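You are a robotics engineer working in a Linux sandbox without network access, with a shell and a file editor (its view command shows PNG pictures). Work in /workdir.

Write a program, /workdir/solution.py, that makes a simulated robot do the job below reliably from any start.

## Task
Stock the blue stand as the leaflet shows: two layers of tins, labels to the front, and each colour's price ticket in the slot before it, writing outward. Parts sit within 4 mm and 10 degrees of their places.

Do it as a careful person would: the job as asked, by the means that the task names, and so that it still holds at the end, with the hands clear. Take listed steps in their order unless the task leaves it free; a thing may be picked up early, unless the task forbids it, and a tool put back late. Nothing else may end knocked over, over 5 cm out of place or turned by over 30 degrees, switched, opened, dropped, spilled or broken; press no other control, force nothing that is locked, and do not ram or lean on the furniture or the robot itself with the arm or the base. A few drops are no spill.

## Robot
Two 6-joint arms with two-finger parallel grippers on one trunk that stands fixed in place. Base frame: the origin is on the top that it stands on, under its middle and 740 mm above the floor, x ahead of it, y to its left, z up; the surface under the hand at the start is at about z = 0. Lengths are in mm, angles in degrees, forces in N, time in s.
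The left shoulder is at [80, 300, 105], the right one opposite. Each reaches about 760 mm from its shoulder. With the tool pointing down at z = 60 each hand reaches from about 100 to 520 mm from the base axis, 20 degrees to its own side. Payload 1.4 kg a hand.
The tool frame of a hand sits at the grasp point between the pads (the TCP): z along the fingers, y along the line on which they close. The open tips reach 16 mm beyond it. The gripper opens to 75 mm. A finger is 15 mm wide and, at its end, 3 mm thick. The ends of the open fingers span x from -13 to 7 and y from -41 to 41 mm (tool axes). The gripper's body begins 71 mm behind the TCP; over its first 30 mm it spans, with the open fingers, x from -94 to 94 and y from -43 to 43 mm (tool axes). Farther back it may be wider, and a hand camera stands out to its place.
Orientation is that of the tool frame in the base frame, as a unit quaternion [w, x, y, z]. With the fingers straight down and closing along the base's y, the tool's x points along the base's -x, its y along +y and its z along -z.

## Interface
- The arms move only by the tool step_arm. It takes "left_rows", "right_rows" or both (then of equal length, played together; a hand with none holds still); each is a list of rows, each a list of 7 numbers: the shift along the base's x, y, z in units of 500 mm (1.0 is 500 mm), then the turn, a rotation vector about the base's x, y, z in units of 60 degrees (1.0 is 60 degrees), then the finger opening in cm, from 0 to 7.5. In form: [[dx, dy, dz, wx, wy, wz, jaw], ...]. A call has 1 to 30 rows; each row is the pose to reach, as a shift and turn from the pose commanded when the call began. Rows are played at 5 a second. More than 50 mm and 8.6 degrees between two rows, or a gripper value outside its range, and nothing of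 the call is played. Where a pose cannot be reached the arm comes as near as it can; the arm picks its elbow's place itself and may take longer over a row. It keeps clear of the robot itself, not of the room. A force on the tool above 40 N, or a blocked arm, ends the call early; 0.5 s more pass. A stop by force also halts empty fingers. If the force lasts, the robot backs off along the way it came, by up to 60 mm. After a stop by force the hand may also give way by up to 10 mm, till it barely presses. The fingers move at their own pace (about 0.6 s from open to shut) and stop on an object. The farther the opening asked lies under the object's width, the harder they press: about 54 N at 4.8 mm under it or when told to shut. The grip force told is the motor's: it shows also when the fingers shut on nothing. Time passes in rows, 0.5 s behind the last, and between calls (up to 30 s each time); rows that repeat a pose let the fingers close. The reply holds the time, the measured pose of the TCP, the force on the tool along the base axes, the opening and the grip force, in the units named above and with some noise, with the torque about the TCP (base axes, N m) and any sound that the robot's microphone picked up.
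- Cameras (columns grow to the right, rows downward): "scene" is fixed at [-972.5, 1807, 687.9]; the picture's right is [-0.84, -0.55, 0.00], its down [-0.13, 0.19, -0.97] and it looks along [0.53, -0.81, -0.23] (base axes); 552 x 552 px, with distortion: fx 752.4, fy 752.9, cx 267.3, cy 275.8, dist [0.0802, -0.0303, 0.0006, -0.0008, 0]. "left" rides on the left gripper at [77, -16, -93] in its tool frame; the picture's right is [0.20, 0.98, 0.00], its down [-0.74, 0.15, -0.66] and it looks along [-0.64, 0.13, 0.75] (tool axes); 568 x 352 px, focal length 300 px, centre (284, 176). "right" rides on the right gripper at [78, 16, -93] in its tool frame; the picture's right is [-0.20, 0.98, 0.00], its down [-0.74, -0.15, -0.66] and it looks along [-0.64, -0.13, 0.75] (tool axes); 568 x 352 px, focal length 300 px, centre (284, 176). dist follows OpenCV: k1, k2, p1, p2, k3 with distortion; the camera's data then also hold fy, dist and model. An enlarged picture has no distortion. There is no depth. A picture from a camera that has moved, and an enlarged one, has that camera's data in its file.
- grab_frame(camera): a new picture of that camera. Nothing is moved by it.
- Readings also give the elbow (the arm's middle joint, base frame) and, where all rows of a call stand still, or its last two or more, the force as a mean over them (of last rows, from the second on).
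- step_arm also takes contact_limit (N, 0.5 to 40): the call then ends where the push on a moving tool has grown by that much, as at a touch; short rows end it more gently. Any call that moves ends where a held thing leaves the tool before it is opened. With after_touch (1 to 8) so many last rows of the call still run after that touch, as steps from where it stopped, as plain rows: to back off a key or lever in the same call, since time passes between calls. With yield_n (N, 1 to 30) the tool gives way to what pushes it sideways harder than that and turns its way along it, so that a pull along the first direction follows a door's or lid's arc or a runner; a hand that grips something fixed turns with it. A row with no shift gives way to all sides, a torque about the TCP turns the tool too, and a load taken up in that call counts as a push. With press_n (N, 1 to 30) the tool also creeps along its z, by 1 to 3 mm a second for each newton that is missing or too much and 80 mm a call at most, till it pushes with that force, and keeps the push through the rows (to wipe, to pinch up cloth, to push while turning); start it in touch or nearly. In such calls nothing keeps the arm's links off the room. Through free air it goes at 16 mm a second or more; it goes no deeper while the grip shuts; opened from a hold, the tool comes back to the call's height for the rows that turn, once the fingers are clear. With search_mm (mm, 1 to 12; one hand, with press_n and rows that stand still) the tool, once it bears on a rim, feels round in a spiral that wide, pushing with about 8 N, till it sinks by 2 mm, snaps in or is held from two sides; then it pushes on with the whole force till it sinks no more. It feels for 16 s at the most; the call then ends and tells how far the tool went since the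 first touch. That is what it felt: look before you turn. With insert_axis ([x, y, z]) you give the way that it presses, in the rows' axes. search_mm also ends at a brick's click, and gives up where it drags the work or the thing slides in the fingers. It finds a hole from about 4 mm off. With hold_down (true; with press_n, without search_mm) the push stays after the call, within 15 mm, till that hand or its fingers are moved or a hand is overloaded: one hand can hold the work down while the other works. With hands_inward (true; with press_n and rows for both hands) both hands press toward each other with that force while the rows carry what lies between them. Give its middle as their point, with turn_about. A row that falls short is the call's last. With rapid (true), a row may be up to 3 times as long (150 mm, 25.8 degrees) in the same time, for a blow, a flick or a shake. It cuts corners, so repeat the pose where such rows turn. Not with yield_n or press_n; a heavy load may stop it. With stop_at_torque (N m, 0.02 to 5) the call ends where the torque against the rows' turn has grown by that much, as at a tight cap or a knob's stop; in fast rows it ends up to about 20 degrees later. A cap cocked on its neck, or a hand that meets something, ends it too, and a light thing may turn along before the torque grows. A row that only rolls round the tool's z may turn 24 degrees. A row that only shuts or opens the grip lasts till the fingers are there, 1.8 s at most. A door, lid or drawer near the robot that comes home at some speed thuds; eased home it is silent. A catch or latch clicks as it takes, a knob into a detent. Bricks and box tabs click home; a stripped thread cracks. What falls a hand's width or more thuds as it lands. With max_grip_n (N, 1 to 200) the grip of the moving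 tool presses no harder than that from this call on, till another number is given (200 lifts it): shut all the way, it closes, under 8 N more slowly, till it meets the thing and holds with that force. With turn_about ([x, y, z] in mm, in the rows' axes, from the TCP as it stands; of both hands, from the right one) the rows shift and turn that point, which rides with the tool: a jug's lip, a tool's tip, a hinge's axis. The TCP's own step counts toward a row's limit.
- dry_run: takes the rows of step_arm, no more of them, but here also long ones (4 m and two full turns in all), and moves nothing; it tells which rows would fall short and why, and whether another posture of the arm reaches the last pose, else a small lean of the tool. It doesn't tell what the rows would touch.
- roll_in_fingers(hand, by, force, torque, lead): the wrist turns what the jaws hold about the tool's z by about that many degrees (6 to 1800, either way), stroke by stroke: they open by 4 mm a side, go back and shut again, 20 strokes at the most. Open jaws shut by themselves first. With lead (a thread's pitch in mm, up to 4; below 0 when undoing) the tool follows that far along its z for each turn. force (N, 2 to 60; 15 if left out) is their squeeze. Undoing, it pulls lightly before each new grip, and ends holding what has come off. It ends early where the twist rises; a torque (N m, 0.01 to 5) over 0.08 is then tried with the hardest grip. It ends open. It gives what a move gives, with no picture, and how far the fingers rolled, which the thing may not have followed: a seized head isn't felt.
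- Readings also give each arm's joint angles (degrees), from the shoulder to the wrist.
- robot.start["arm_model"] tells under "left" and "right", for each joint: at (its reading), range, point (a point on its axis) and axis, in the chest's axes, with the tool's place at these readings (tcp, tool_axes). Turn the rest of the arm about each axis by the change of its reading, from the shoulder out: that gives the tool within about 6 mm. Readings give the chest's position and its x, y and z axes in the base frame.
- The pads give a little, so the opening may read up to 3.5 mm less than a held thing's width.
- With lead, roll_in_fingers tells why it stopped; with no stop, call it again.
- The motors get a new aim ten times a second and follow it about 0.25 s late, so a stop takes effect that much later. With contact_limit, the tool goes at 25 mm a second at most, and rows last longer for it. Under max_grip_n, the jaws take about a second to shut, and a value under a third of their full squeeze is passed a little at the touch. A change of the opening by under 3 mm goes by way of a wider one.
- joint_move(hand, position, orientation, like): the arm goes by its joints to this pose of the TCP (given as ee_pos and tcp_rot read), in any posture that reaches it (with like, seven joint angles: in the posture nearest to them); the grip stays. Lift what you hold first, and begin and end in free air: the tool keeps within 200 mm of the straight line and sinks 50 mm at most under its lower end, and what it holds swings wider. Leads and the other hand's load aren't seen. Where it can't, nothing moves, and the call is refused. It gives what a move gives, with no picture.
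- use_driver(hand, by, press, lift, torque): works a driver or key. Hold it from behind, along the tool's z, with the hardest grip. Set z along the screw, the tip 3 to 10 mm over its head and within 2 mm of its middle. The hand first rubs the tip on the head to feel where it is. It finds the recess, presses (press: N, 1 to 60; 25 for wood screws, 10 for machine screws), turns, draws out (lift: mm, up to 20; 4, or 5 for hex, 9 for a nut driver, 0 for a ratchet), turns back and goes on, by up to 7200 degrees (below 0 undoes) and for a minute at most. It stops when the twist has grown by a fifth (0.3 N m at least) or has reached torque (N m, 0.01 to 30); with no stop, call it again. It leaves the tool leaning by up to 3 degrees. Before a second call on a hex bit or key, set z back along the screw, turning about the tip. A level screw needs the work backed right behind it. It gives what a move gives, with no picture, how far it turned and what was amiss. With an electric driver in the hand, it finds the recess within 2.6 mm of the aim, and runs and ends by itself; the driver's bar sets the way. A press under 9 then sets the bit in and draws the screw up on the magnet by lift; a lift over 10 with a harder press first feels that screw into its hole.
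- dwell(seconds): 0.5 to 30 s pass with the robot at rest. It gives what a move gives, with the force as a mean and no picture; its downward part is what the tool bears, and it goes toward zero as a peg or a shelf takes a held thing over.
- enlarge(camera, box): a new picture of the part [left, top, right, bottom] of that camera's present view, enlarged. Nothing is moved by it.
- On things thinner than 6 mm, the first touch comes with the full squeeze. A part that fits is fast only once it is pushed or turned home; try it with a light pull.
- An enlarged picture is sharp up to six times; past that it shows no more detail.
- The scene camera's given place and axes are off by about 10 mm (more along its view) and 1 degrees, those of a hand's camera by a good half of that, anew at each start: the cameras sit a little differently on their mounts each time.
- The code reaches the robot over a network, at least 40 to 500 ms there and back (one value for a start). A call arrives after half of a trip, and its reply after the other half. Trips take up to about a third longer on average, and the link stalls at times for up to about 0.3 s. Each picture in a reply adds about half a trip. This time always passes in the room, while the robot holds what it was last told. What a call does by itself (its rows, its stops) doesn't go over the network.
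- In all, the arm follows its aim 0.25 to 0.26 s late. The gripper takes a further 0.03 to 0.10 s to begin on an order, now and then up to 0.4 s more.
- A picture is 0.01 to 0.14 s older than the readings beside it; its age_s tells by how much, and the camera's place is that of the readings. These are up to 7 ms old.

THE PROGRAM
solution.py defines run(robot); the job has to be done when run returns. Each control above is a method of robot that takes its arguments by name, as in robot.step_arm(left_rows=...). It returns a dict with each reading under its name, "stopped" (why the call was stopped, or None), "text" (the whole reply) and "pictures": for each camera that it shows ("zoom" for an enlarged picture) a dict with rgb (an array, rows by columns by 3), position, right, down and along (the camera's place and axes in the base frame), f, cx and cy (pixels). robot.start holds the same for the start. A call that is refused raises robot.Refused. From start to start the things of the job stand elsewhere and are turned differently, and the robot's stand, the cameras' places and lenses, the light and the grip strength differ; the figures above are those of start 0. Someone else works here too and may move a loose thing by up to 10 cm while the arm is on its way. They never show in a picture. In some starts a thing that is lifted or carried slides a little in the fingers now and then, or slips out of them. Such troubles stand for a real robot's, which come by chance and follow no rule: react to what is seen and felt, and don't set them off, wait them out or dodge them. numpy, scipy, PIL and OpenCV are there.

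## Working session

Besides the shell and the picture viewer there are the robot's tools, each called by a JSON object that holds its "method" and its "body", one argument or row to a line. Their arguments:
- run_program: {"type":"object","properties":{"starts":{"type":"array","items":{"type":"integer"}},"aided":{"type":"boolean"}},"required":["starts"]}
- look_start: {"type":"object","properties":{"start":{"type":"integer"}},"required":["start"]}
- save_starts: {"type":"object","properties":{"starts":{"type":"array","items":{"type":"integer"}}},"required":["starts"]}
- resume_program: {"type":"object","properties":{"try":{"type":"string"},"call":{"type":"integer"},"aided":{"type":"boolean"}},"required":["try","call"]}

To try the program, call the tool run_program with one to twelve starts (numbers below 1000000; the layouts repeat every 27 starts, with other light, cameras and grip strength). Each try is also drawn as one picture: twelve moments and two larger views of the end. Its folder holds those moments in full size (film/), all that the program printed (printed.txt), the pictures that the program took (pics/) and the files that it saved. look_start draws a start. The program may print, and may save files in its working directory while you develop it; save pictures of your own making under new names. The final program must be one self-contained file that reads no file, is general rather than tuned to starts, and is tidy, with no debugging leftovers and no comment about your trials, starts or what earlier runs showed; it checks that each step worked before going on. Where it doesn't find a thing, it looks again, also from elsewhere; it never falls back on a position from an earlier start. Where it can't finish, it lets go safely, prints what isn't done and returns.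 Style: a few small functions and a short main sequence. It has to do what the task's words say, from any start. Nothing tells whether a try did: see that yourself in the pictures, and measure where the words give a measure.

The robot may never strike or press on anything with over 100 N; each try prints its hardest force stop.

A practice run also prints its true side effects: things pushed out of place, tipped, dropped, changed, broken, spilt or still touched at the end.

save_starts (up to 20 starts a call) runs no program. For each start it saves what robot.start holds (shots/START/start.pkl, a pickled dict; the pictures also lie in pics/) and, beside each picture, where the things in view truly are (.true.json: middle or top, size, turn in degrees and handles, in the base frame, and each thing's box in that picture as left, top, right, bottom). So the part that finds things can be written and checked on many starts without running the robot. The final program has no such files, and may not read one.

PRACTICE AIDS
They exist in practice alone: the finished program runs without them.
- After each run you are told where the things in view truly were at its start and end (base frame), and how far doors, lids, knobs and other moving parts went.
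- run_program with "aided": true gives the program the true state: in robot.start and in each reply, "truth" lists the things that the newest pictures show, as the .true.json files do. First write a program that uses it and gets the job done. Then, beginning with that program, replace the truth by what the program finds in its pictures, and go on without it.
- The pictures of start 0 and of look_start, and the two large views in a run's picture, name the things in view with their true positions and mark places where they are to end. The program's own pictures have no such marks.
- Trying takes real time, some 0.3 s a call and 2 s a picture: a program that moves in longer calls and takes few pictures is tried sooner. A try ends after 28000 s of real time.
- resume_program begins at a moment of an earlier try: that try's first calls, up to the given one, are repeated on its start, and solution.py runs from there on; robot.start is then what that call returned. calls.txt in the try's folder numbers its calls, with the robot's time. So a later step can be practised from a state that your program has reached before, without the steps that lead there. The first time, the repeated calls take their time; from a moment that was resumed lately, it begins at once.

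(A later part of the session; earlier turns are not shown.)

```bash
cd /workdir; cat src/f_job.py
```

```text
# ---------------------------------------------------------------- knowing where things are

class Scene:
    """The arms, the things that they have seen, the goals taken up so far, and hints where a missing thing may be."""

    def __init__(self, robot):
        self.arms = [Arm(robot, name) for name in ('left', 'right')]
        self.things, self.stages, self.hints, self.unsure = [], [], [], True
        self.vacated, self.tries = [], 0  # where tins have stood on the trays; the carries spent on fallen ones

    @property
    def goals(self):
        return sum(self.stages, [])

    def missing(self, goals):
        return [goal for goal in goals if not any(t.sits(goal) for t in self.things)]

    def loose(self):
        return [t for t in self.things if not any(t.sits(goal) for goal in self.goals)]

    def exposed(self):
        return [t for t in self.things if not any(other.near(shift(z=2 * TIN_HALF) @ t.pose, 30) for other in self.things)]

    def lacking(self, shape):
        """The kind of each thing of this shape that is not known."""
        known = [t.kind for t in self.things if isinstance(t, shape)]
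        return [kind for kind in range(4) for _ in range(shape.COUNT - known.count(kind))]

    def new(self, thing):
        return not any(t.same(thing) for t in self.things)

    def note(self, thing):
        self.things[:] = [t for t in self.things if not t.same(thing)] + [thing]

    def forget(self, thing, radius):
        self.things[:] = [t for t in self.things if t is not thing]
        self.hints.append((thing, radius))
        self.unsure = True

    def attempt(self, step, *arguments):
        """Do a step and tell whether it went well; if not, get the hands into free air."""
        try:
            step(*arguments)
            return True
        except Trouble as trouble:
            print('%s: %s' % (step.__name__, trouble))
        for arm in self.arms:
            if len(arm.way_out) and not arm.lost:
                arm.shun(arm.way_out[0])
            with suppress(Trouble):
                arm.set_jaw(arm.jaw or (0 if arm.held else arm.opening))
                arm.withdraw()
        return False

    def go(self, arm, angles, things):
        """Move one arm; the other is parked first."""
        for other in self.arms:
            if other is not arm and not other.parked:
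                travel(other, PARKED, things)
        travel(arm, angles, things)

    def discover(self, picture, levels):
        """Add the things in the picture that are not known yet: tins at these levels, and tickets."""
        lids = [Tin(None, T) for z in levels for T in find_lids(picture, z + TIN_HALF)
                if on_stand(T) == (z > LEVELS[0]) and abs(T[1, 3]) < 530]
        lids = list(filter(self.new, lids))
        for guess in filter(self.new, lids + find_tickets(picture)):
            thing = guess.read(picture, blockers(picture, self.things + lids, guess))
            if thing:
                self.note(thing)
            else:
                self.hints.append((guess, 30))

    def discover_fallen(self, picture):
        for kind in set(self.lacking(Tin)):
            thing, sure = find_fallen_tin(picture, kind, self.things)
            if sure:
                self.note(thing)
            elif thing:
                self.hints += [(thing, 30)] * 2

    def get_bearings(self, arm):
        """Calibrate an arm by looking at the stand from various sides."""
        targets, taken = grid([-80, -20, 60], np.linspace(-260, 260, 11), [20]), []
        weights = np.ones(len(targets))
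        arm.set_jaw(8)
        while len(arm.sights) < 9:
            if len(taken) == 25:
                raise Trouble('the stand is not to be found')
            angles, seen = best_view(arm, targets, weights, self.things, taken, 520)
            taken.append(angles)
            weights[seen] *= .4
            self.attempt(self.go, arm, angles, self.things)
            picture = arm.snap(self.things)
            if len(arm.sights) > 4:
                self.discover(picture, LEVELS[:1])

    def search(self, shape):
        """Look round till all things of this shape are known."""
        targets, taken = shape.AREA.copy(), {arm: [] for arm in self.arms}
        for view in range(24):
            if not self.lacking(shape):
                return
            for guess, radius in self.hints:
                if isinstance(guess, shape):
                    middle = np.r_[apply(guess.pose, guess.SKIN).mean(0)[:2], apply(guess.pose, guess.SKIN)[:, 2].max(), 1.5 * .85 ** view]
                    targets = np.vstack([targets, middle + RNG.uniform(-radius, radius, (8, 4)) * [1, 1, 0, 0]])
            self.hints = [hint for hint in self.hints if not isinstance(hint[0], shape)]
            known = [t.pose[:2, 3] for t in self.things if isinstance(t, shape) and t.pose[2, 3] < LEVELS[0] + 5]
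            targets = targets[[all(norm(target[:2] - at) > 40 for at in known) for target in targets]]
            options = [(arm, *best_view(arm, targets[:, :3], targets[:, 3], self.things + self.goals, taken[arm],
                                        320 - 4 * view, shape.SLANT)) for arm in self.arms]
            arm, angles, seen = max(options, key=lambda option: option[2] @ targets[:, 3] * (.35 if option[0].parked else 1))
            taken[arm].append(angles)
            targets[seen, 3] *= .35
            arm.set_jaw(8)
            self.attempt(self.go, arm, angles, self.things + self.goals)
            picture = arm.snap(self.things)
            self.discover(picture, LEVELS)
            if len(self.lacking(Tin)) <= 2 or view > 11:
                self.discover_fallen(picture)

    def measure(self, picture, thing, least=25):
        return thing.fit(picture, thing.at_rest(), thing.RESTING, blockers(picture, self.things, thing), least)

    def view(self, arm, things, taken):
        """Bring the camera to where it sees the first of these things well, and as many of the others as it can."""
        tops = [points[points[:, 2] >= np.median(points[:, 2])] for points in (apply(t.pose, t.SKIN) for t in things)]
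        weights = np.concatenate([np.full(len(top), (1 if k else 5) / len(top)) for k, top in enumerate(tops)])
        taken.append(best_view(arm, np.vstack(tops), weights, self.things + self.goals, taken, 240)[0])
        self.go(arm, taken[-1], self.things + self.goals)

    def locate(self, arm, thing):
        """Measure where a resting thing is: from here, else from elsewhere. One that is not there is forgotten."""
        taken = []
        while True:
            picture = arm.snap(self.things)
            found = self.measure(picture, thing)
            self.discover(picture, LEVELS[abs(LEVELS - thing.pose[2, 3]) < 10])
            if found or thing not in self.things:
                return picture
            if len(taken) == 2:
                self.forget(thing, 100)
                return picture
            self.view(arm, [thing], taken)

    def inspect(self, things):
        """Measure these things anew."""
        left = sorted(things, key=lambda t: t.pose[1, 3])
        while left:
            arm = min(self.arms, key=lambda arm: norm((arm.base - left[0].pose)[:3, 3]))
            self.view(arm, left, [])
            picture = self.locate(arm, left.pop(0))
            left = [t for t in left if t in self.things
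                    and not (t.near(picture.camera, 260) and self.measure(picture, t, 60))]


# ---------------------------------------------------------------- handling things

ELBOW_ROOM = 150  # that is kept free round a fallen tin


class Job(Scene):
    def catch_up(self):
        """Check what a thing that slipped may have hit, and look for whatever has gone missing."""
        for arm in self.arms:
            if arm.lost:
                (thing, ends), arm.lost = arm.lost, None
                thing.pose = arm.origin
                self.forget(thing, 30)
                self.hints += [(type(thing)(thing.kind, shift(x, y, 20)), radius) for x, y in ends for radius in (60, 120, 240)]
                self.attempt(self.inspect, [t for t in self.exposed() if norm(t.pose[:2, 3] - ends).min() < 130])
        if self.unsure:
            for shape in Ticket, Tin:
                self.attempt(self.search, shape)
        self.hints, self.unsure = [], False

    def take(self, arm, thing, hold):
        """Look again from just above the thing; if all is as planned, grip it and lift it clear."""
        before, loose = thing.at_rest(), self.loose()
        arm.set_jaw(thing.OPENING)
        self.go(arm, ways(arm, thing, before, hold, obstacles(arm, self.things, thing))[0][-1], self.things)
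        there = arm.tool
        self.locate(arm, thing)
        T = thing.at_rest()
        if (thing not in self.things or self.loose() != loose or norm((arm.tool - there)[:3, 3]) > 15
                or not type(thing)(thing.kind, T).near(before, 7, 10)):
            return arm.shun(joints(arm.base, before @ hold))
        arm.way_out, laden = ways(arm, thing, T, hold, obstacles(arm, self.things, thing))
        arm.follow(arm.way_out[-2::-1], 10)
        arm.settle(T @ hold, 1.8)
        arm.opening, arm.origin = thing.OPENING, T
        arm.set_jaw(0)
        if abs(arm.gap - thing.WIDTH) > min(4, .6 * thing.WIDTH):
            raise Trouble('the grip missed')
        if isinstance(thing, Tin) and not (thing.fallen or on_stand(T) or any(thing.near(V, 40) for V in self.vacated)):
            self.vacated.append(T)
        arm.held, arm.hold, arm.way_out = thing, thing.gripped(inv(T) @ arm.tool), laden
        arm.withdraw()
        self.check_hold(arm)

    def check_hold(self, arm):
        """See how the held thing lies in the fingers; if that is not as it was, it may have slid down."""
        picture, thing = arm.snap(self.things), arm.held
        expected, hidden = arm.tool @ inv(arm.hold), blockers(picture, self.things, thing)
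        fits = [(0, expected), (thing.fit(picture, expected, thing.HELD, hidden), thing.pose)]
        if fits[1][0] < .65:
            fits += [(thing.fit(picture, shift(z=-z) @ expected, 14 * thing.HELD, hidden) - .05, thing.pose) for z in (0, 16, 32)]
        thing.pose = max(fits, key=lambda fit: fit[0])[1]
        arm.hold = inv(thing.pose) @ arm.tool

    def leave(self, arm, plan):
        """Set the held thing down where the plan says, let go, and see where it and its neighbours came to rest."""
        thing, solids, T = arm.held, obstacles(arm, self.things), None
        for _ in range(4):
            earlier, T = T, plan.leaving(arm)
            if earlier is not None and np.allclose(earlier, T):
                break
            self.go(arm, ways(arm, thing, T, arm.hold, solids)[1][-1], self.things)
            self.check_hold(arm)
        arm.way_out = ways(arm, thing, T, arm.hold, solids)[1]
        arm.follow(arm.way_out[-2:1:-1], 12)
        arm.settle(links(arm.base, arm.way_out[2])[-1], 2.5)
        self.check_hold(arm)
        (insert if isinstance(thing, Ticket) else set_down)(arm, T, shift(*thing.way_out(T, solids)[0]))
        arm.way_out, arm.held, thing.pose = ways(arm, thing, T, arm.hold, solids)[0], None, T
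        arm.set_jaw(thing.OPENING)
        arm.withdraw()
        picture = self.locate(arm, thing)
        for other in self.things:
            if other is not thing and other.near(T, 70):
                self.measure(picture, other, 60)

    def put_back(self, arm):
        """Set the held thing down where it was or where there is room; failing that, right below the hand."""
        thing = arm.held
        spots = [arm.origin] + self.free(thing, self.vacated * isinstance(thing, Tin))
        plan = Plan(self.arms, thing, spots, np.zeros((len(spots), thing.TURNS)), self.things, 0)
        for step in (self.leave, arm, plan), (self.leave, arm, plan), (let_go, arm):
            if arm.held:
                self.attempt(*step)

    def room(self, thing, T):
        """How far the thing would be, at T, from the walls and the other things."""
        return distance(ROOM[1:] + [solid for t in self.things if t is not thing for solid in t.solids()], apply(T, thing.SKIN)).min()

    def free(self, thing, spots):
        return [T for T in spots if self.room(thing, T) > -4 and not any(t is not thing and t.near(T, 40) for t in self.things)]

    def plan_to_goal(self, thing, goal, spare):
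        """On its way, the thing may be gripped anew where it stands, at other kinds' places, or on a tray near the stand."""
        stage = next(stage for stage in self.stages if goal in stage)
        vacated = sorted([T for T in self.vacated if T[1, 3] * thing.pose[1, 3] > 0 and isinstance(thing, Tin)],
                         key=lambda T: abs(T[1, 3]))
        places = [other.pose for other in stage if other.kind != goal.kind]
        spots = [goal.pose] + self.free(thing, places + [thing.at_rest()]) + self.free(thing, vacated)[:1]
        ends = np.full((len(spots), thing.TURNS), np.inf)
        ends[0, 0] = 0
        return Plan(self.arms, thing, spots, ends, self.things, spare)

    def bare_spots(self):
        """Spots on the table behind and before each tray, clear of the arms' feet."""
        sites, spots = np.array(self.vacated + [t.pose for t in self.things])[:, :2, 3], []
        for side in 1, -1:
            xs = sites[sites[:, 1] * side > 250, 0]
            spots += [shift(np.median(xs) + way * x, side * y, TIN_HALF)
                      for x, y in ((185, 320), (185, 400), (245, 360)) for way in (1, -1) if len(xs) > 4]
        return [T for T in spots if T[0, 3] > -300 and all(norm((T - arm.base)[:2, 3]) > 170 for arm in self.arms)]

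    def plan_aside(self, tin, fallen, spare):
        """Stand the fallen tin, or one that is in its way, on any free spot. A fallen one may first be laid between two."""
        upright = self.free(tin, [goal.pose for goal in self.stages[0]] + self.vacated + self.bare_spots())
        upright = [T for T in upright if tin is fallen or not fallen.near(T, ELBOW_ROOM)]
        lying = [shift(*(A + B)[:2, 3] / 2, A[2, 3] - TIN_HALF + TIN_RADIUS) @ turn(2, np.arctan2(*(B - A)[1::-1, 3])) @ turn(1, np.pi / 2)
                 for A in upright for B in upright if tin is fallen and 40 < norm((A - B)[:2, 3]) < 110 and A[2, 3] == B[2, 3]]
        spots = upright + self.free(tin, lying) + [tin.at_rest()]
        ends = np.full((len(spots), tin.TURNS), np.inf)
        for end, T in zip(ends, upright):
            end[:] = 5 * np.exp(-self.room(tin, T) / 10) + 2 * (T[2, 3] < LEVELS[0])
        return Plan(self.arms, tin, spots, ends, self.things, spare)

    def best_plan(self, goal, spare):
        """The plan for the loose thing that is best brought to the goal; for the first layer, far ones are preferred."""
        loose = [t for t in self.loose() if t.like(goal) and not t.fallen]
        plans = [self.plan_to_goal(t, goal, spare) for t in [t for t in loose if on_stand(t.pose)] or loose]
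        far_first = (goal.pose[2, 3] < 100) / 20
        return min(plans, key=lambda plan: plan.cost - far_first * abs((plan.thing.pose - goal.pose)[1, 3]), default=None)

    def options(self, goals):
        """What might be done next, the most welcome first: pairs of a plan and the goal that it serves, if any."""
        fallen, astray = [t for t in self.things if t.fallen], [t for t in self.loose() if on_stand(t.pose)]
        goals = [goal for goal in goals if not any(t.near(goal.pose, ELBOW_ROOM) for t in fallen)]
        goals.sort(key=lambda goal: not any(t.like(goal) for t in astray))
        yield from ((self.plan_aside(tin, tin, 2), None) for tin in fallen)
        yield from ((self.best_plan(goal, spare), goal) for goal in goals for spare in (4, 1.5))
        yield from ((self.best_plan(goal, -goal.tries / 3), goal) for goal in goals)
        for tin in fallen:
            beside = [t for t in self.exposed() if isinstance(t, Tin) and tin.near(t.pose, ELBOW_ROOM) and (tin.pose - t.pose)[2, 3] < 60]
            beside.sort(key=lambda t: norm((t.pose - tin.pose)[:3, 3]))
            yield from ((self.plan_aside(t, tin, 0), None) for t in beside)
            yield self.plan_aside(tin, tin, -6), None

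    def carry(self, plan):
        """Take a thing and set it down again. Fallen tins that may have moved by it are then looked at afresh."""
        arm, unsteady = plan.arm, [t for t in self.things if t.fallen and t.near(plan.thing.pose, ELBOW_ROOM)]
        went_well = self.attempt(self.take, arm, plan.thing, plan.hold)
        if not arm.held:
            return self.doubt([] if went_well else [plan.thing])
        for _ in range(3):
            if arm.held:
                self.attempt(self.leave, arm, plan)
        if arm.held:
            self.put_back(arm)
            unsteady = self.loose()
        if plan.thing in self.loose() and plan.thing.near(arm.origin, 10, 15):
            arm.shun(joints(arm.base, arm.origin @ plan.hold))
        self.doubt(unsteady)

    def doubt(self, things):
        for thing in things:
            self.forget(thing, 30)

    def advance(self, goals):
        """Make one carry. If none can be made, look again."""
        for plan, goal in self.options(goals):
            if plan and np.isfinite(plan.cost):
                (goal or self).tries += 1
                return self.carry(plan)
        for goal in goals:
            goal.tries += 4
        self.doubt(self.loose())
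        self.unsure = True

    def fill(self):
        """Fill the goals, stage by stage."""
        self.catch_up()
        while self.missing(self.goals):
            goals = [goal for goal in next(filter(None, map(self.missing, self.stages))) if goal.tries < 15]
            if not goals or self.tries > 30:
                raise Trouble('the %s cannot be placed' % self.missing(self.goals)[0])
            self.advance(goals)
            self.catch_up()

    def complete(self, goals):
        """Take up one more stage: fill it, measure all that shows on the stand anew, and put right what is off."""
        self.stages.append(goals)
        self.fill()
        self.attempt(self.inspect, [t for t in self.exposed() if on_stand(t.pose)])
        self.fill()

    def rest(self):
        for arm in self.arms * 2:
            if not arm.parked:
                self.attempt(travel, arm, PARKED, self.things + self.goals)


def foot_miss(arm, T):
    return ((arm.held.pose - T) @ arm.held.FOOT)[:3, 3]


def set_down(arm, T, above):
    """Lower the held tin onto its place; if it lands beside it, lift it and allow for that."""
    allowance = np.zeros(3)
    for _ in range(4):
        arm.move(shift(*allowance) @ above @ T @ arm.hold, 5)
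        arm.move(shift(*allowance - (0, 0, 1)) @ T @ arm.hold, 2.5, touching=True)
        miss = foot_miss(arm, T)
        if miss[2] > 4:
            raise Trouble('the tin does not get down')
        if norm(miss[:2]) < 1:
            return
        allowance[:2] -= .6 * miss[:2].clip(-2.5, 2.5)


def insert(arm, T, above):
    """Try the held ticket's foot in the slot; once it sinks, push it home."""
    allowance = np.zeros(3)
    for aside in 0, 0, 0, 1.5, -1.5, 0, 2.8, -2.8:
        allowance[1] += aside
        arm.move(shift(*allowance) @ above @ T @ arm.hold, 4)
        arm.move(shift(*allowance - (0, 0, 11)) @ above @ T @ arm.hold, 2, touching=True)
        miss = foot_miss(arm, above @ T)
        if miss[2] < -7.5:
            arm.move(shift(z=-3) @ T @ arm.hold, 3, touching=True)
            if foot_miss(arm, T)[2] < 6:
                return
        allowance[:2] = RNG.normal(0, .5, 2) + .5 * (allowance - miss)[:2]
    raise Trouble('the ticket does not go into its slot')


def let_go(arm):
    """Lower the held thing till it rests on something, and open the fingers."""
    with suppress(Trouble):
        for _ in range(40):
            T = shift(z=-10) @ arm.tool
            arm.follow([arm.reach(T)], 4)
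            if arm.tool[2, 3] > T[2, 3] + 5:
                break
    arm.held, arm.way_out = None, [arm.reach(shift(z=60) @ arm.tool)]
    arm.set_jaw(arm.opening)
    arm.withdraw()


def wake(arm):
    """From wherever the hand is: up, a little inward, and into the parked posture."""
    swing, raised = arm.angles[0], shift(z=30) @ arm.tool
    higher = shift(*(raised[:3, 3] + (-25 * np.cos(swing), -25 * np.sin(swing), 60))) @ grip(swing, 25 * DEG)
    arm.follow([arm.reach(raised), joints(arm.base, higher), np.r_[swing, np.array([-25, 85, 80, 0, 0]) * DEG]])
    arm.follow(PARKED)


def farthest_first(goals, arms):
    """The places that only one arm reaches come first; those between the arms serve for handing over till then."""
    middle = np.mean([arm.base[1, 3] for arm in arms]).clip(-60, 60)
    return sorted(goals, key=lambda goal: -abs(goal.pose[1, 3] - middle))


def tightest_first(goals, arms, things):
    """The ticket nearest to an arm's foot comes first, while the other slots are free for gripping it anew."""
    gaps = [[norm((t.pose - arm.base)[:2, 3]) for t in things if t.like(goal) for arm in arms] for goal in goals]
    return [goals[k] for k in np.argsort([min(gap, default=FAR) for gap in gaps])]


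def run(robot):
    job = Job(robot)
    lower, upper = ([Tin(k // 2, shift(0, (3.5 - k) * PITCH, z)) for k in range(8)] for z in LEVELS[1:])
    tickets = [Ticket(k, Ticket(k, shift(SLOT_X, y, Ticket.LEVEL)).at_rest()) for k, y in enumerate(SLOT_YS)]
    try:
        for arm in job.arms:
            job.attempt(wake, arm)
        for arm in job.arms:
            job.get_bearings(arm)
        job.complete(farthest_first(lower, job.arms))
        job.complete(farthest_first(upper, job.arms))
        job.complete(tightest_first(tickets, job.arms, job.things))
    except Trouble as trouble:
        print('stopped:', trouble)
    job.rest()
    for goal in job.missing(lower + upper + tickets):
        print('not done:', goal)
```

```bash
cd /workdir; cp -r src old/src_030; cp solution.py old/solution_030_clean.py
```

```text
(no output)
```

{"method": "run_program", "body": {
  "starts": [379,380,382,384,386,388,390,394,396,399,401,403]
}}

```text
start 379: the program ran to its end; ended at 1428 s after 669 calls; force stops 0; side effects: none; picture: runs/030_start379/film.png
truly, at the start (base frame, mm): sardine tin middle [259.0, -427.0, 48.0], turned -123.0 degrees; sardine tin middle [246.0, 419.0, 48.0], turned -67.0 degrees; sardine tin middle [410.0, -506.0, 48.0], turned -110.0 degrees; sardine tin middle [389.0, 333.0, 48.0], turned -31.0 degrees; price ticket middle [154.0, -149.0, 29.0], turned -96.0 degrees; chili sardine tin middle [333.0, -383.0, 48.0], turned -111.0 degrees; chili sardine tin middle [257.0, -344.0, 48.0], turned -116.0 degrees; chili sardine tin middle [335.0, -466.0, 48.0], turned -19.0 degrees; chili sardine tin middle [241.0, 254.0, 48.0], turned -45.0 degrees; price ticket middle [176.0, 50.0, 29.0], turned -96.0 degrees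; corned beef tin middle [390.0, 249.0, 48.0], turned -150.0 degrees; corned beef tin middle [261.0, -509.0, 48.0], turned -108.0 degrees; corned beef tin middle [315.0, 293.0, 48.0], turned -99.0 degrees; corned beef tin middle [395.0, 415.0, 48.0], turned -86.0 degrees; price ticket middle [143.0, -248.0, 29.0], turned -96.0 degrees; meat loaf tin middle [405.0, -338.0, 48.0], turned -55.0 degrees
truly, at the end (base frame, mm): sardine tin middle [309.0, 143.0, 62.0], turned -91.0 degrees; sardine tin middle [309.0, 88.0, 149.0], turned -89.0 degrees; sardine tin middle [308.0, 88.0, 62.0], turned -89.0 degrees; sardine tin middle [310.0, 143.0, 149.0], turned -90.0 degrees; price ticket middle [237.0, 117.0, 31.0], turned -90.0 degrees; chili sardine tin middle [310.0, -22.0, 62.0], turned -90.0 degrees; chili sardine tin middle [310.0, 33.0, 149.0], turned -90.0 degrees; chili sardine tin middle [310.0, 32.0, 62.0], turned -90.0 degrees; chili sardine tin middle [310.0, -22.0, 149.0], turned -90.0 degrees; corned beef tin middle [311.0, -133.0, 149.0], turned -90.0 degrees; corned beef tin middle [310.0, -77.0, 149.0], turned -90.0 degrees; corned beef tin middle [312.0, -77.0, 62.0], turned -89.0 degrees; corned beef tin middle [310.0, -132.0, 62.0], turned -90.0 degrees; meat loaf tin middle [310.0, -188.0, 149.0], turned -90.0 degrees; meat loaf tin middle [309.0, -188.0, 62.0], turned -90.0 degrees

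start 380: the program ran to its end; ended at 1261 s after 660 calls; force stops 0; side effects: none; picture: runs/030_start380/film.png
truly, at the start (base frame, mm): sardine tin middle [213.0, -512.0, 48.0], turned -129.0 degrees; sardine tin middle [240.0, 303.0, 48.0], turned -70.0 degrees; sardine tin middle [355.0, -607.0, 48.0], turned -116.0 degrees; sardine tin middle [380.0, 211.0, 48.0], turned -33.0 degrees; price ticket middle [168.0, -204.0, 29.0], turned -99.0 degrees; chili sardine tin middle [221.0, -429.0, 48.0], turned -122.0 degrees; chili sardine tin middle [285.0, -559.0, 48.0], turned -25.0 degrees; chili sardine tin middle [228.0, 138.0, 48.0], turned -47.0 degrees; price ticket middle [201.0, -8.0, 29.0], turned -99.0 degrees; corned beef tin middle [377.0, 127.0, 48.0], turned -153.0 degrees; corned beef tin middle [207.0, -594.0, 48.0], turned -115.0 degrees; corned beef tin middle [303.0, 174.0, 48.0], turned -102.0 degrees; corned beef tin middle [388.0, 293.0, 48.0], turned -88.0 degrees; price ticket middle [152.0, -303.0, 29.0], turned -99.0 degrees; meat loaf tin middle [368.0, -439.0, 48.0], turned -61.0 degrees; meat loaf tin middle [312.0, 257.0, 48.0], turned -109.0 degrees
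truly, at the end (base frame, mm): sardine tin middle [309.0, 46.0, 62.0], turned -90.0 degrees; sardine tin middle [310.0, -11.0, 149.0], turned -90.0 degrees; sardine tin middle [309.0, -12.0, 62.0], turned -90.0 degrees; sardine tin middle [309.0, 44.0, 149.0], turned -91.0 degrees; price ticket middle [237.0, 16.0, 31.0], turned -90.0 degrees; chili sardine tin middle [312.0, -66.0, 62.0], turned -91.0 degrees; chili sardine tin middle [311.0, -123.0, 149.0], turned -90.0 degrees; chili sardine tin middle [309.0, -123.0, 62.0], turned -89.0 degrees; chili sardine tin middle [310.0, -66.0, 149.0], turned -90.0 degrees; price ticket middle [237.0, -94.0, 31.0], turned -90.0 degrees; corned beef tin middle [310.0, -178.0, 149.0], turned -90.0 degrees; corned beef tin middle [309.0, -177.0, 62.0], turned -90.0 degrees; corned beef tin middle [311.0, -235.0, 149.0], turned -90.0 degrees; corned beef tin middle [309.0, -234.0, 62.0], turned -90.0 degrees; price ticket middle [237.0, -205.0, 31.0], turned -90.0 degrees; meat loaf tin middle [310.0, -289.0, 149.0], turned -90.0 degrees

start 382: the program ran to its end; ended at 1476 s after 681 calls; force stops 0; side effects: none; picture: runs/030_start382/film.png
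truly, at the start (base frame, mm): sardine tin middle [323.0, -421.0, 48.0], turned -126.0 degrees; sardine tin middle [249.0, 390.0, 48.0], turned -65.0 degrees; sardine tin middle [470.0, -507.0, 48.0], turned -112.0 degrees; sardine tin middle [395.0, 309.0, 48.0], turned -29.0 degrees; price ticket middle [161.0, -147.0, 29.0], turned -99.0 degrees; chili sardine tin middle [399.0, -380.0, 48.0], turned -113.0 degrees; chili sardine tin middle [325.0, -338.0, 48.0], turned -118.0 degrees; chili sardine tin middle [397.0, -464.0, 48.0], turned -21.0 degrees; chili sardine tin middle [249.0, 225.0, 48.0], turned -43.0 degrees; price ticket middle [191.0, 50.0, 29.0], turned -99.0 degrees; corned beef tin middle [398.0, 225.0, 48.0], turned -149.0 degrees; corned beef tin middle [322.0, -503.0, 48.0], turned -111.0 degrees; corned beef tin middle [322.0, 266.0, 48.0], turned -97.0 degrees; corned beef tin middle [397.0, 391.0, 48.0], turned -84.0 degrees; price ticket middle [146.0, -245.0, 29.0], turned -99.0 degrees; meat loaf tin middle [473.0, -339.0, 48.0], turned -57.0 degrees
truly, at the end (base frame, mm): sardine tin middle [310.0, 144.0, 62.0], turned -90.0 degrees; sardine tin middle [308.0, 88.0, 62.0], turned -90.0 degrees; sardine tin middle [310.0, 89.0, 149.0], turned -89.0 degrees; sardine tin middle [310.0, 146.0, 149.0], turned -90.0 degrees; price ticket middle [236.0, 116.0, 31.0], turned -90.0 degrees; chili sardine tin middle [311.0, -23.0, 62.0], turned -89.0 degrees; chili sardine tin middle [310.0, -22.0, 149.0], turned -91.0 degrees; chili sardine tin middle [309.0, 33.0, 62.0], turned -90.0 degrees; chili sardine tin middle [310.0, 34.0, 149.0], turned -89.0 degrees; price ticket middle [237.0, 6.0, 31.0], turned -90.0 degrees; corned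 beef tin middle [310.0, -134.0, 149.0], turned -90.0 degrees; corned beef tin middle [310.0, -78.0, 149.0], turned -89.0 degrees; corned beef tin middle [310.0, -78.0, 62.0], turned -89.0 degrees; corned beef tin middle [310.0, -132.0, 62.0], turned -89.0 degrees; price ticket middle [236.0, -105.0, 31.0], turned -90.0 degrees; meat loaf tin middle [310.0, -189.0, 149.0], turned -90.0 degrees

start 384: the program ran to its end; ended at 1317 s after 637 calls; force stops 0; side effects: none; picture: runs/030_start384/film.png
truly, at the start (base frame, mm): sardine tin middle [190.0, -523.0, 48.0], turned -124.0 degrees; sardine tin middle [186.0, 314.0, 48.0], turned -63.0 degrees; sardine tin middle [340.0, -603.0, 48.0], turned -110.0 degrees; sardine tin middle [334.0, 238.0, 48.0], turned -27.0 degrees; price ticket middle [151.0, -230.0, 29.0], turned -91.0 degrees; chili sardine tin middle [265.0, -479.0, 48.0], turned -111.0 degrees; chili sardine tin middle [189.0, -439.0, 48.0], turned -116.0 degrees; chili sardine tin middle [266.0, -563.0, 48.0], turned -19.0 degrees; chili sardine tin middle [192.0, 149.0, 48.0], turned -41.0 degrees; price ticket middle [155.0, -30.0, 29.0], turned -91.0 degrees; corned beef tin middle [341.0, 154.0, 48.0], turned -146.0 degrees; corned beef tin middle [191.0, -605.0, 48.0], turned -109.0 degrees; corned beef tin middle [263.0, 192.0, 48.0], turned -95.0 degrees; corned beef tin middle [334.0, 320.0, 48.0], turned -82.0 degrees; price ticket middle [150.0, -329.0, 29.0], turned -91.0 degrees; meat loaf tin middle [337.0, -435.0, 48.0], turned -56.0 degrees
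truly, at the end (base frame, mm): sardine tin middle [308.0, 42.0, 62.0], turned -91.0 degrees; sardine tin middle [310.0, -12.0, 149.0], turned -89.0 degrees; sardine tin middle [310.0, -11.0, 62.0], turned -89.0 degrees; sardine tin middle [310.0, 44.0, 149.0], turned -90.0 degrees; price ticket middle [237.0, 16.0, 31.0], turned -90.0 degrees; chili sardine tin middle [310.0, -122.0, 62.0], turned -90.0 degrees; chili sardine tin middle [311.0, -123.0, 149.0], turned -90.0 degrees; chili sardine tin middle [310.0, -66.0, 62.0], turned -90.0 degrees; chili sardine tin middle [310.0, -68.0, 149.0], turned -89.0 degrees; price ticket middle [236.0, -94.0, 31.0], turned -90.0 degrees; corned beef tin middle [310.0, -234.0, 149.0], turned -90.0 degrees; corned beef tin middle [310.0, -178.0, 149.0], turned -90.0 degrees; corned beef tin middle [310.0, -233.0, 62.0], turned -90.0 degrees; corned beef tin middle [309.0, -176.0, 62.0], turned -90.0 degrees; price ticket middle [237.0, -205.0, 31.0], turned -90.0 degrees; meat loaf tin middle [310.0, -345.0, 149.0], turned -90.0 degrees

start 386: the program ran to its end; ended at 1508 s after 738 calls; force stops 0; side effects: none; picture: runs/030_start386/film.png
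truly, at the start (base frame, mm): sardine tin middle [215.0, -528.0, 48.0], turned -124.0 degrees; sardine tin middle [294.0, 316.0, 48.0], turned -64.0 degrees; sardine tin middle [442.0, 238.0, 48.0], turned -28.0 degrees; price ticket middle [188.0, -100.0, 29.0], turned -96.0 degrees; chili sardine tin middle [291.0, -569.0, 48.0], turned -20.0 degrees; chili sardine tin middle [299.0, 150.0, 48.0], turned -41.0 degrees; price ticket middle [209.0, 98.0, 29.0], turned -96.0 degrees; corned beef tin middle [448.0, 154.0, 48.0], turned -147.0 degrees; corned beef tin middle [216.0, -610.0, 48.0], turned -110.0 degrees; corned beef tin middle [370.0, 194.0, 48.0], turned -96.0 degrees; corned beef tin middle [443.0, 320.0, 48.0], turned -82.0 degrees; price ticket middle [177.0, -199.0, 29.0], turned -96.0 degrees; meat loaf tin middle [363.0, -442.0, 48.0], turned -56.0 degrees; meat loaf tin middle [370.0, 277.0, 48.0], turned -103.0 degrees; meat loaf tin middle [296.0, 235.0, 48.0], turned -73.0 degrees; price ticket middle [198.0, -1.0, 29.0], turned -96.0 degrees
truly, at the end (base frame, mm): sardine tin middle [309.0, 45.0, 62.0], turned -89.0 degrees; sardine tin middle [311.0, -11.0, 149.0], turned -90.0 degrees; sardine tin middle [309.0, -12.0, 62.0], turned -89.0 degrees; sardine tin middle [310.0, 45.0, 149.0], turned -91.0 degrees; price ticket middle [237.0, 17.0, 31.0], turned -90.0 degrees; chili sardine tin middle [308.0, -66.0, 62.0], turned -88.0 degrees; chili sardine tin middle [310.0, -124.0, 149.0], turned -90.0 degrees; chili sardine tin middle [309.0, -121.0, 62.0], turned -89.0 degrees; chili sardine tin middle [310.0, -66.0, 149.0], turned -90.0 degrees; price ticket middle [237.0, -95.0, 31.0], turned -90.0 degrees; corned beef tin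 middle [310.0, -235.0, 149.0], turned -90.0 degrees; corned beef tin middle [311.0, -177.0, 149.0], turned -90.0 degrees; corned beef tin middle [310.0, -177.0, 62.0], turned -90.0 degrees; corned beef tin middle [310.0, -233.0, 62.0], turned -90.0 degrees; price ticket middle [237.0, -205.0, 31.0], turned -90.0 degrees; meat loaf tin middle [311.0, -345.0, 149.0], turned -90.0 degrees

start 388: the program ran to its end; ended at 1362 s after 657 calls; force stops 0; side effects: none; picture: runs/030_start388/film.png
truly, at the start (base frame, mm): sardine tin middle [232.0, 397.0, 48.0], turned -64.0 degrees; sardine tin middle [322.0, -506.0, 48.0], turned -116.0 degrees; sardine tin middle [380.0, 320.0, 48.0], turned -27.0 degrees; price ticket middle [155.0, -112.0, 29.0], turned -94.0 degrees; chili sardine tin middle [259.0, -375.0, 48.0], turned -117.0 degrees; chili sardine tin middle [188.0, -329.0, 48.0], turned -122.0 degrees; chili sardine tin middle [252.0, -458.0, 48.0], turned -25.0 degrees; price ticket middle [170.0, 86.0, 29.0], turned -94.0 degrees; corned beef tin middle [386.0, 236.0, 48.0], turned -147.0 degrees; corned beef tin middle [174.0, -493.0, 48.0], turned -115.0 degrees; corned beef tin middle [308.0, 275.0, 48.0], turned -96.0 degrees; corned beef tin middle [381.0, 402.0, 48.0], turned -82.0 degrees; price ticket middle [147.0, -211.0, 29.0], turned -94.0 degrees; meat loaf tin middle [335.0, -338.0, 48.0], turned -61.0 degrees; meat loaf tin middle [308.0, 359.0, 48.0], turned -103.0 degrees; meat loaf tin middle [234.0, 316.0, 48.0], turned -73.0 degrees
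truly, at the end (base frame, mm): sardine tin middle [308.0, 144.0, 62.0], turned -90.0 degrees; sardine tin middle [310.0, 145.0, 149.0], turned -90.0 degrees; sardine tin middle [309.0, 89.0, 62.0], turned -90.0 degrees; sardine tin middle [310.0, 89.0, 149.0], turned -89.0 degrees; price ticket middle [237.0, 117.0, 31.0], turned -90.0 degrees; chili sardine tin middle [309.0, 34.0, 62.0], turned -90.0 degrees; chili sardine tin middle [308.0, -21.0, 62.0], turned -91.0 degrees; chili sardine tin middle [310.0, 33.0, 149.0], turned -89.0 degrees; corned beef tin middle [310.0, -132.0, 149.0], turned -91.0 degrees; price ticket middle [237.0, -105.0, 31.0], turned -90.0 degrees; meat loaf tin middle [310.0, -244.0, 149.0], turned -90.0 degrees; meat loaf tin middle [310.0, -243.0, 62.0], turned -90.0 degrees; meat loaf tin middle [310.0, -189.0, 62.0], turned -89.0 degrees; meat loaf tin middle [311.0, -188.0, 149.0], turned -90.0 degrees; price ticket middle [237.0, -217.0, 31.0], turned -90.0 degrees
take: it slipped out of the fingers

start 390: the program ran to its end; ended at 1517 s after 667 calls; force stops 0; side effects: none; picture: runs/030_start390/film.png
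truly, at the start (base frame, mm): sardine tin middle [219.0, -517.0, 48.0], turned -123.0 degrees; sardine tin middle [188.0, 309.0, 48.0], turned -67.0 degrees; sardine tin middle [370.0, -595.0, 48.0], turned -110.0 degrees; sardine tin middle [333.0, 225.0, 48.0], turned -30.0 degrees; price ticket middle [176.0, -218.0, 29.0], turned -93.0 degrees; chili sardine tin middle [218.0, -433.0, 48.0], turned -116.0 degrees; chili sardine tin middle [296.0, -556.0, 48.0], turned -19.0 degrees; chili sardine tin middle [186.0, 144.0, 48.0], turned -44.0 degrees; price ticket middle [185.0, -19.0, 29.0], turned -93.0 degrees; corned beef tin middle [334.0, 141.0, 48.0], turned -150.0 degrees; corned beef tin middle [222.0, -598.0, 48.0], turned -109.0 degrees; corned beef tin middle [259.0, 184.0, 48.0], turned -98.0 degrees; corned beef tin middle [337.0, 307.0, 48.0], turned -85.0 degrees; price ticket middle [172.0, -318.0, 29.0], turned -93.0 degrees; meat loaf tin middle [366.0, -427.0, 48.0], turned -55.0 degrees; meat loaf tin middle [262.0, 267.0, 48.0], turned -106.0 degrees
truly, at the end (base frame, mm): sardine tin middle [309.0, 44.0, 62.0], turned -90.0 degrees; sardine tin middle [310.0, -11.0, 149.0], turned -90.0 degrees; sardine tin middle [308.0, -10.0, 62.0], turned -90.0 degrees; sardine tin middle [310.0, 45.0, 149.0], turned -90.0 degrees; price ticket middle [237.0, 17.0, 31.0], turned -90.0 degrees; chili sardine tin middle [307.0, -65.0, 62.0], turned -89.0 degrees; chili sardine tin middle [311.0, -122.0, 149.0], turned -90.0 degrees; chili sardine tin middle [309.0, -122.0, 62.0], turned -90.0 degrees; chili sardine tin middle [311.0, -66.0, 149.0], turned -90.0 degrees; price ticket middle [237.0, -95.0, 31.0], turned -90.0 degrees; corned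 beef tin middle [310.0, -235.0, 149.0], turned -90.0 degrees; corned beef tin middle [310.0, -178.0, 149.0], turned -90.0 degrees; corned beef tin middle [309.0, -177.0, 62.0], turned -89.0 degrees; corned beef tin middle [308.0, -233.0, 62.0], turned -90.0 degrees; price ticket middle [236.0, -205.0, 31.0], turned -90.0 degrees; meat loaf tin middle [309.0, -289.0, 149.0], turned -90.0 degrees
take: it slipped out of the fingers

start 394: the program ran to its end; ended at 1215 s after 618 calls; force stops 0; side effects: none; picture: runs/030_start394/film.png
truly, at the start (base frame, mm): sardine tin middle [265.0, -521.0, 48.0], turned -119.0 degrees; sardine tin middle [218.0, 293.0, 48.0], turned -57.0 degrees; sardine tin middle [421.0, -590.0, 48.0], turned -106.0 degrees; sardine tin middle [374.0, 234.0, 48.0], turned -21.0 degrees; price ticket middle [165.0, -211.0, 29.0], turned -95.0 degrees; chili sardine tin middle [337.0, -472.0, 48.0], turned -107.0 degrees; chili sardine tin middle [259.0, -439.0, 48.0], turned -112.0 degrees; chili sardine tin middle [344.0, -556.0, 48.0], turned -15.0 degrees; chili sardine tin middle [243.0, 129.0, 48.0], turned -34.0 degrees; price ticket middle [181.0, -12.0, 29.0], turned -95.0 degrees; corned beef tin middle [390.0, 152.0, 48.0], turned -140.0 degrees; corned beef tin middle [273.0, -603.0, 48.0], turned -105.0 degrees; corned beef tin middle [308.0, 181.0, 48.0], turned -89.0 degrees; corned beef tin middle [365.0, 315.0, 48.0], turned -75.0 degrees; price ticket middle [156.0, -310.0, 29.0], turned -95.0 degrees; meat loaf tin middle [406.0, -423.0, 48.0], turned -51.0 degrees
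truly, at the end (base frame, mm): sardine tin middle [310.0, 45.0, 62.0], turned -90.0 degrees; sardine tin middle [310.0, -11.0, 149.0], turned -89.0 degrees; sardine tin middle [310.0, -12.0, 62.0], turned -89.0 degrees; sardine tin middle [310.0, 46.0, 149.0], turned -91.0 degrees; price ticket middle [236.0, 16.0, 31.0], turned -90.0 degrees; chili sardine tin middle [310.0, -66.0, 62.0], turned -91.0 degrees; chili sardine tin middle [310.0, -123.0, 149.0], turned -90.0 degrees; chili sardine tin middle [310.0, -123.0, 62.0], turned -90.0 degrees; chili sardine tin middle [309.0, -68.0, 149.0], turned -89.0 degrees; price ticket middle [237.0, -93.0, 31.0], turned -90.0 degrees; corned beef tin middle [309.0, -178.0, 62.0], turned -89.0 degrees; meat loaf tin middle [309.0, -344.0, 149.0], turned -90.0 degrees; caddy handle middle [195.0, 415.0, 77.0], turned -90.0 degrees; tin display leaflet middle [551.0, -158.0, 213.0], turned -91.0 degrees

start 396: the program ran to its end; ended at 1747 s after 727 calls; force stops 0; side effects: none; picture: runs/030_start396/film.png
truly, at the start (base frame, mm): sardine tin middle [213.0, -471.0, 48.0], turned -125.0 degrees; sardine tin middle [344.0, 360.0, 48.0], turned -76.0 degrees; sardine tin middle [362.0, -554.0, 48.0], turned -111.0 degrees; sardine tin middle [473.0, 254.0, 48.0], turned -39.0 degrees; price ticket middle [169.0, -150.0, 29.0], turned -94.0 degrees; chili sardine tin middle [289.0, -429.0, 48.0], turned -112.0 degrees; chili sardine tin middle [214.0, -388.0, 48.0], turned -117.0 degrees; chili sardine tin middle [288.0, -513.0, 48.0], turned -20.0 degrees; chili sardine tin middle [316.0, 197.0, 48.0], turned -53.0 degrees; price ticket middle [182.0, 49.0, 29.0], turned -94.0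 degrees; corned beef tin middle [462.0, 171.0, 48.0], turned -159.0 degrees; corned beef tin middle [394.0, 225.0, 48.0], turned -107.0 degrees; corned beef tin middle [490.0, 335.0, 48.0], turned -94.0 degrees; price ticket middle [162.0, -249.0, 29.0], turned -94.0 degrees; meat loaf tin middle [362.0, -386.0, 48.0], turned -57.0 degrees; meat loaf tin middle [411.0, 307.0, 48.0], turned -115.0 degrees
truly, at the end (base frame, mm): sardine tin middle [308.0, 95.0, 62.0], turned -91.0 degrees; sardine tin middle [310.0, 38.0, 149.0], turned -90.0 degrees; sardine tin middle [310.0, 38.0, 62.0], turned -89.0 degrees; sardine tin middle [311.0, 95.0, 149.0], turned -90.0 degrees; price ticket middle [236.0, 67.0, 31.0], turned -90.0 degrees; chili sardine tin middle [312.0, -17.0, 62.0], turned -90.0 degrees; chili sardine tin middle [310.0, -72.0, 149.0], turned -90.0 degrees; chili sardine tin middle [310.0, -72.0, 62.0], turned -90.0 degrees; chili sardine tin middle [311.0, -16.0, 149.0], turned -89.0 degrees; price ticket middle [237.0, -45.0, 31.0], turned -90.0 degrees; corned beef tin middle [310.0, -184.0, 149.0], turned -90.0 degrees; corned beef tin middle [310.0, -128.0, 149.0], turned -90.0 degrees; corned beef tin middle [310.0, -127.0, 62.0], turned -89.0 degrees; corned beef tin middle [310.0, -183.0, 62.0], turned -89.0 degrees; price ticket middle [237.0, -154.0, 31.0], turned -90.0 degrees; meat loaf tin middle [311.0, -238.0, 149.0], turned -90.0 degrees
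take: it slipped out of the fingers

start 399: the program ran to its end; ended at 1310 s after 687 calls; force stops 0; side effects: none; picture: runs/030_start399/film.png
truly, at the start (base frame, mm): sardine tin middle [206.0, -423.0, 48.0], turned -124.0 degrees; sardine tin middle [195.0, 388.0, 48.0], turned -58.0 degrees; sardine tin middle [356.0, -504.0, 48.0], turned -110.0 degrees; sardine tin middle [350.0, 327.0, 48.0], turned -21.0 degrees; price ticket middle [161.0, -81.0, 29.0], turned -93.0 degrees; chili sardine tin middle [282.0, -379.0, 48.0], turned -112.0 degrees; chili sardine tin middle [206.0, -340.0, 48.0], turned -116.0 degrees; chili sardine tin middle [282.0, -463.0, 48.0], turned -20.0 degrees; chili sardine tin middle [218.0, 224.0, 48.0], turned -35.0 degrees; price ticket middle [171.0, 118.0, 29.0], turned -93.0 degrees; corned beef tin middle [365.0, 245.0, 48.0], turned -141.0 degrees; corned beef tin middle [208.0, -505.0, 48.0], turned -109.0 degrees; corned beef tin middle [284.0, 275.0, 48.0], turned -89.0 degrees; corned beef tin middle [342.0, 409.0, 48.0], turned -76.0 degrees; price ticket middle [157.0, -180.0, 29.0], turned -93.0 degrees; meat loaf tin middle [354.0, -336.0, 48.0], turned -56.0 degrees
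truly, at the end (base frame, mm): sardine tin middle [310.0, 145.0, 62.0], turned -90.0 degrees; sardine tin middle [310.0, 144.0, 149.0], turned -90.0 degrees; sardine tin middle [308.0, 88.0, 62.0], turned -91.0 degrees; sardine tin middle [311.0, 88.0, 149.0], turned -89.0 degrees; price ticket middle [236.0, 118.0, 31.0], turned -90.0 degrees; chili sardine tin middle [310.0, -22.0, 62.0], turned -89.0 degrees; chili sardine tin middle [311.0, 35.0, 149.0], turned -90.0 degrees; chili sardine tin middle [310.0, 34.0, 62.0], turned -90.0 degrees; chili sardine tin middle [309.0, -23.0, 149.0], turned -90.0 degrees; price ticket middle [236.0, 6.0, 31.0], turned -90.0 degrees; corned beef tin middle [310.0, -134.0, 149.0], turned -90.0 degrees; corned beef tin middle [309.0, -77.0, 149.0], turned -90.0 degrees; corned beef tin middle [310.0, -78.0, 62.0], turned -89.0 degrees; corned beef tin middle [311.0, -133.0, 62.0], turned -90.0 degrees; price ticket middle [238.0, -105.0, 31.0], turned -90.0 degrees; meat loaf tin middle [310.0, -245.0, 149.0], turned -90.0 degrees
take: it slipped out of the fingers

start 401: the program ran to its end; ended at 1481 s after 713 calls; force stops 0; side effects: none; picture: runs/030_start401/film.png
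truly, at the start (base frame, mm): sardine tin middle [167.0, -471.0, 48.0], turned -122.0 degrees; sardine tin middle [307.0, 360.0, 48.0], turned -65.0 degrees; sardine tin middle [320.0, -547.0, 48.0], turned -109.0 degrees; sardine tin middle [453.0, 279.0, 48.0], turned -29.0 degrees; price ticket middle [149.0, -161.0, 29.0], turned -94.0 degrees; chili sardine tin middle [241.0, -425.0, 48.0], turned -110.0 degrees; chili sardine tin middle [164.0, -388.0, 48.0], turned -115.0 degrees; chili sardine tin middle [244.0, -509.0, 48.0], turned -18.0 degrees; chili sardine tin middle [308.0, 194.0, 48.0], turned -43.0 degrees; price ticket middle [163.0, 38.0, 29.0], turned -94.0 degrees; corned beef tin middle [456.0, 195.0, 48.0], turned -148.0 degrees; corned beef tin middle [171.0, -553.0, 48.0], turned -107.0 degrees; corned beef tin middle [380.0, 236.0, 48.0], turned -97.0 degrees; corned beef tin middle [455.0, 361.0, 48.0], turned -84.0 degrees; price ticket middle [143.0, -260.0, 29.0], turned -94.0 degrees; meat loaf tin middle [312.0, -379.0, 48.0], turned -54.0 degrees
truly, at the end (base frame, mm): sardine tin middle [309.0, 95.0, 62.0], turned -90.0 degrees; sardine tin middle [310.0, 38.0, 149.0], turned -90.0 degrees; sardine tin middle [309.0, 40.0, 62.0], turned -90.0 degrees; sardine tin middle [310.0, 95.0, 149.0], turned -90.0 degrees; price ticket middle [236.0, 67.0, 31.0], turned -90.0 degrees; chili sardine tin middle [310.0, -72.0, 62.0], turned -90.0 degrees; chili sardine tin middle [309.0, -71.0, 149.0], turned -90.0 degrees; chili sardine tin middle [310.0, -16.0, 62.0], turned -90.0 degrees; chili sardine tin middle [310.0, -17.0, 149.0], turned -90.0 degrees; price ticket middle [237.0, -43.0, 31.0], turned -90.0 degrees; corned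 beef tin middle [310.0, -183.0, 149.0], turned -90.0 degrees; corned beef tin middle [309.0, -127.0, 149.0], turned -90.0 degrees; corned beef tin middle [309.0, -128.0, 62.0], turned -90.0 degrees; corned beef tin middle [309.0, -184.0, 62.0], turned -89.0 degrees; price ticket middle [236.0, -157.0, 31.0], turned -90.0 degrees; meat loaf tin middle [310.0, -239.0, 149.0], turned -90.0 degrees
take: it slipped out of the fingers

start 403: the program ran to its end; ended at 1318 s after 673 calls; force stops 0; side effects: none; picture: runs/030_start403/film.png
truly, at the start (base frame, mm): sardine tin middle [244.0, -319.0, 48.0], turned -124.0 degrees; sardine tin middle [200.0, 494.0, 48.0], turned -58.0 degrees; sardine tin middle [393.0, -401.0, 48.0], turned -111.0 degrees; sardine tin middle [355.0, 431.0, 48.0], turned -22.0 degrees; price ticket middle [128.0, -2.0, 29.0], turned -104.0 degrees; chili sardine tin middle [320.0, -276.0, 48.0], turned -112.0 degrees; chili sardine tin middle [245.0, -236.0, 48.0], turned -117.0 degrees; chili sardine tin middle [319.0, -360.0, 48.0], turned -20.0 degrees; chili sardine tin middle [221.0, 330.0, 48.0], turned -36.0 degrees; price ticket middle [176.0, 191.0, 29.0], turned -104.0 degrees; corned beef tin middle [368.0, 348.0, 48.0], turned -142.0 degrees; corned beef tin middle [245.0, -401.0, 48.0], turned -110.0 degrees; corned beef tin middle [287.0, 380.0, 48.0], turned -90.0 degrees; corned beef tin middle [348.0, 513.0, 48.0], turned -77.0 degrees; price ticket middle [104.0, -99.0, 29.0], turned -104.0 degrees; meat loaf tin middle [392.0, -233.0, 48.0], turned -56.0 degrees
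truly, at the end (base frame, mm): sardine tin middle [309.0, 244.0, 62.0], turned -91.0 degrees; sardine tin middle [311.0, 245.0, 149.0], turned -26.0 degrees; sardine tin middle [311.0, 189.0, 149.0], turned -89.0 degrees; sardine tin middle [310.0, 190.0, 62.0], turned -89.0 degrees; price ticket middle [237.0, 218.0, 31.0], turned -90.0 degrees; chili sardine tin middle [311.0, 77.0, 62.0], turned -90.0 degrees; chili sardine tin middle [310.0, 133.0, 62.0], turned -90.0 degrees; chili sardine tin middle [310.0, 133.0, 149.0], turned -90.0 degrees; price ticket middle [237.0, 107.0, 31.0], turned -90.0 degrees; corned beef tin middle [311.0, -33.0, 149.0], turned -89.0 degrees; corned beef tin middle [310.0, 23.0, 149.0], turned -91.0 degrees; corned beef tin middle [308.0, -34.0, 62.0], turned -89.0 degrees; price ticket middle [237.0, -6.0, 31.0], turned 90.0 degrees; meat loaf tin middle [310.0, -89.0, 149.0], turned -90.0 degrees; meat loaf tin middle [310.0, -143.0, 62.0], turned -90.0 degrees; meat loaf tin middle [310.0, -89.0, 62.0], turned -90.0 degrees
```

```bash
cd /workdir; cat runs/030_start403/printed.txt; ls runs/030_start403 | head; ls runs/030_start403/pics | wc -l; cat dev/ends.py; cat dev/sheet.py; cat dev/replay.py
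```

```text
calls.txt
film
film.png
pics
printed.txt
solution.py
392
# the last pictures of each try: python3 dev/ends.py out.png k dirs...
import sys,glob,os,cv2,numpy as np
out,k=sys.argv[1],int(sys.argv[2]);rows=[]
for d in sys.argv[3:]:
    fs=sorted(glob.glob(d+'/pics/*.png'),key=lambda f:int(os.path.basename(f).split('_')[0]))[-k:]
    ims=[cv2.resize(cv2.imread(f),(400,248),interpolation=cv2.INTER_AREA) for f in fs]
    cv2.putText(ims[0],d.split('start')[-1],(4,20),0,.7,(255,255,255),2);rows.append(np.hstack(ims))
cv2.imwrite(out,np.vstack(rows))
# python3 dev/sheet.py rundir out cols scale first last [step]   raw pictures by their file numbers
import sys,glob,os,cv2,numpy as np
d,out,c,k,a,b=sys.argv[1],sys.argv[2],int(sys.argv[3]),float(sys.argv[4]),int(sys.argv[5]),int(sys.argv[6])
fs=[f for f in sorted(glob.glob(d+'/pics/*.png'),key=lambda f:int(os.path.basename(f).split('_')[0])) if a<=int(os.path.basename(f).split('_')[0])<=b and 'scene' not in f][::int(sys.argv[7]) if len(sys.argv)>7 else 1]
ims=[]
for f in fs:
    im=cv2.resize(cv2.imread(f),None,fx=k,fy=k,interpolation=cv2.INTER_AREA if k<1 else cv2.INTER_CUBIC);cv2.putText(im,os.path.basename(f)[:-4],(5,18),0,.55,(0,255,255),2);ims.append(im)
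ims+=[0*ims[0]]*(-len(ims)%c);cv2.imwrite(out,np.vstack([np.hstack(ims[i:i+c]) for i in range(0,len(ims),c)]))
# replay the pictures of a clean run
from lib import *
class R:
    Refused=KeyError
    def grab_frame(s,camera): return dict(pictures={camera:s.data})
def files(d): return {int(os.path.basename(f).split('_')[0]):f for f in sorted(glob.glob(d+'/pics/*.png')) if 'scene' not in f and not os.path.basename(f).startswith('000')}
def opened(d,upto=70):
    rb=R();rb.start=pickle.load(open('shots/0/start.pkl','rb'));job=Job(rb);job.F=files(d)
    def snap(n,gap,things,held=None):
        f=job.F[n];arm=job.arms['right' in f];rb.data=load(f);arm.reading=joints(arm.nominal,camera_pose(rb.data)@inv(arm.seat));arm.gap=gap;arm.held=held
        return arm,arm.snap(things)
    job.snap=snap
    for n in sorted(job.F):
        if n<=upto:
            arm,p=snap(n,8,job.things)
            if len(arm.sights)>4: job.discover(p,LEVELS[:1])
    return job
def goals(): return [Tin(k // 2, shift(0, (3.5 - k) * PITCH, z)) for z in LEVELS[1:] for k in range(8)]
def brief(T): return '(%.1f %.1f %.1f y%.1f t%.1f)' % (*T[:3, 3], yaw(T) / DEG, np.arccos(min(T[2, 2], 1)) / DEG)
```

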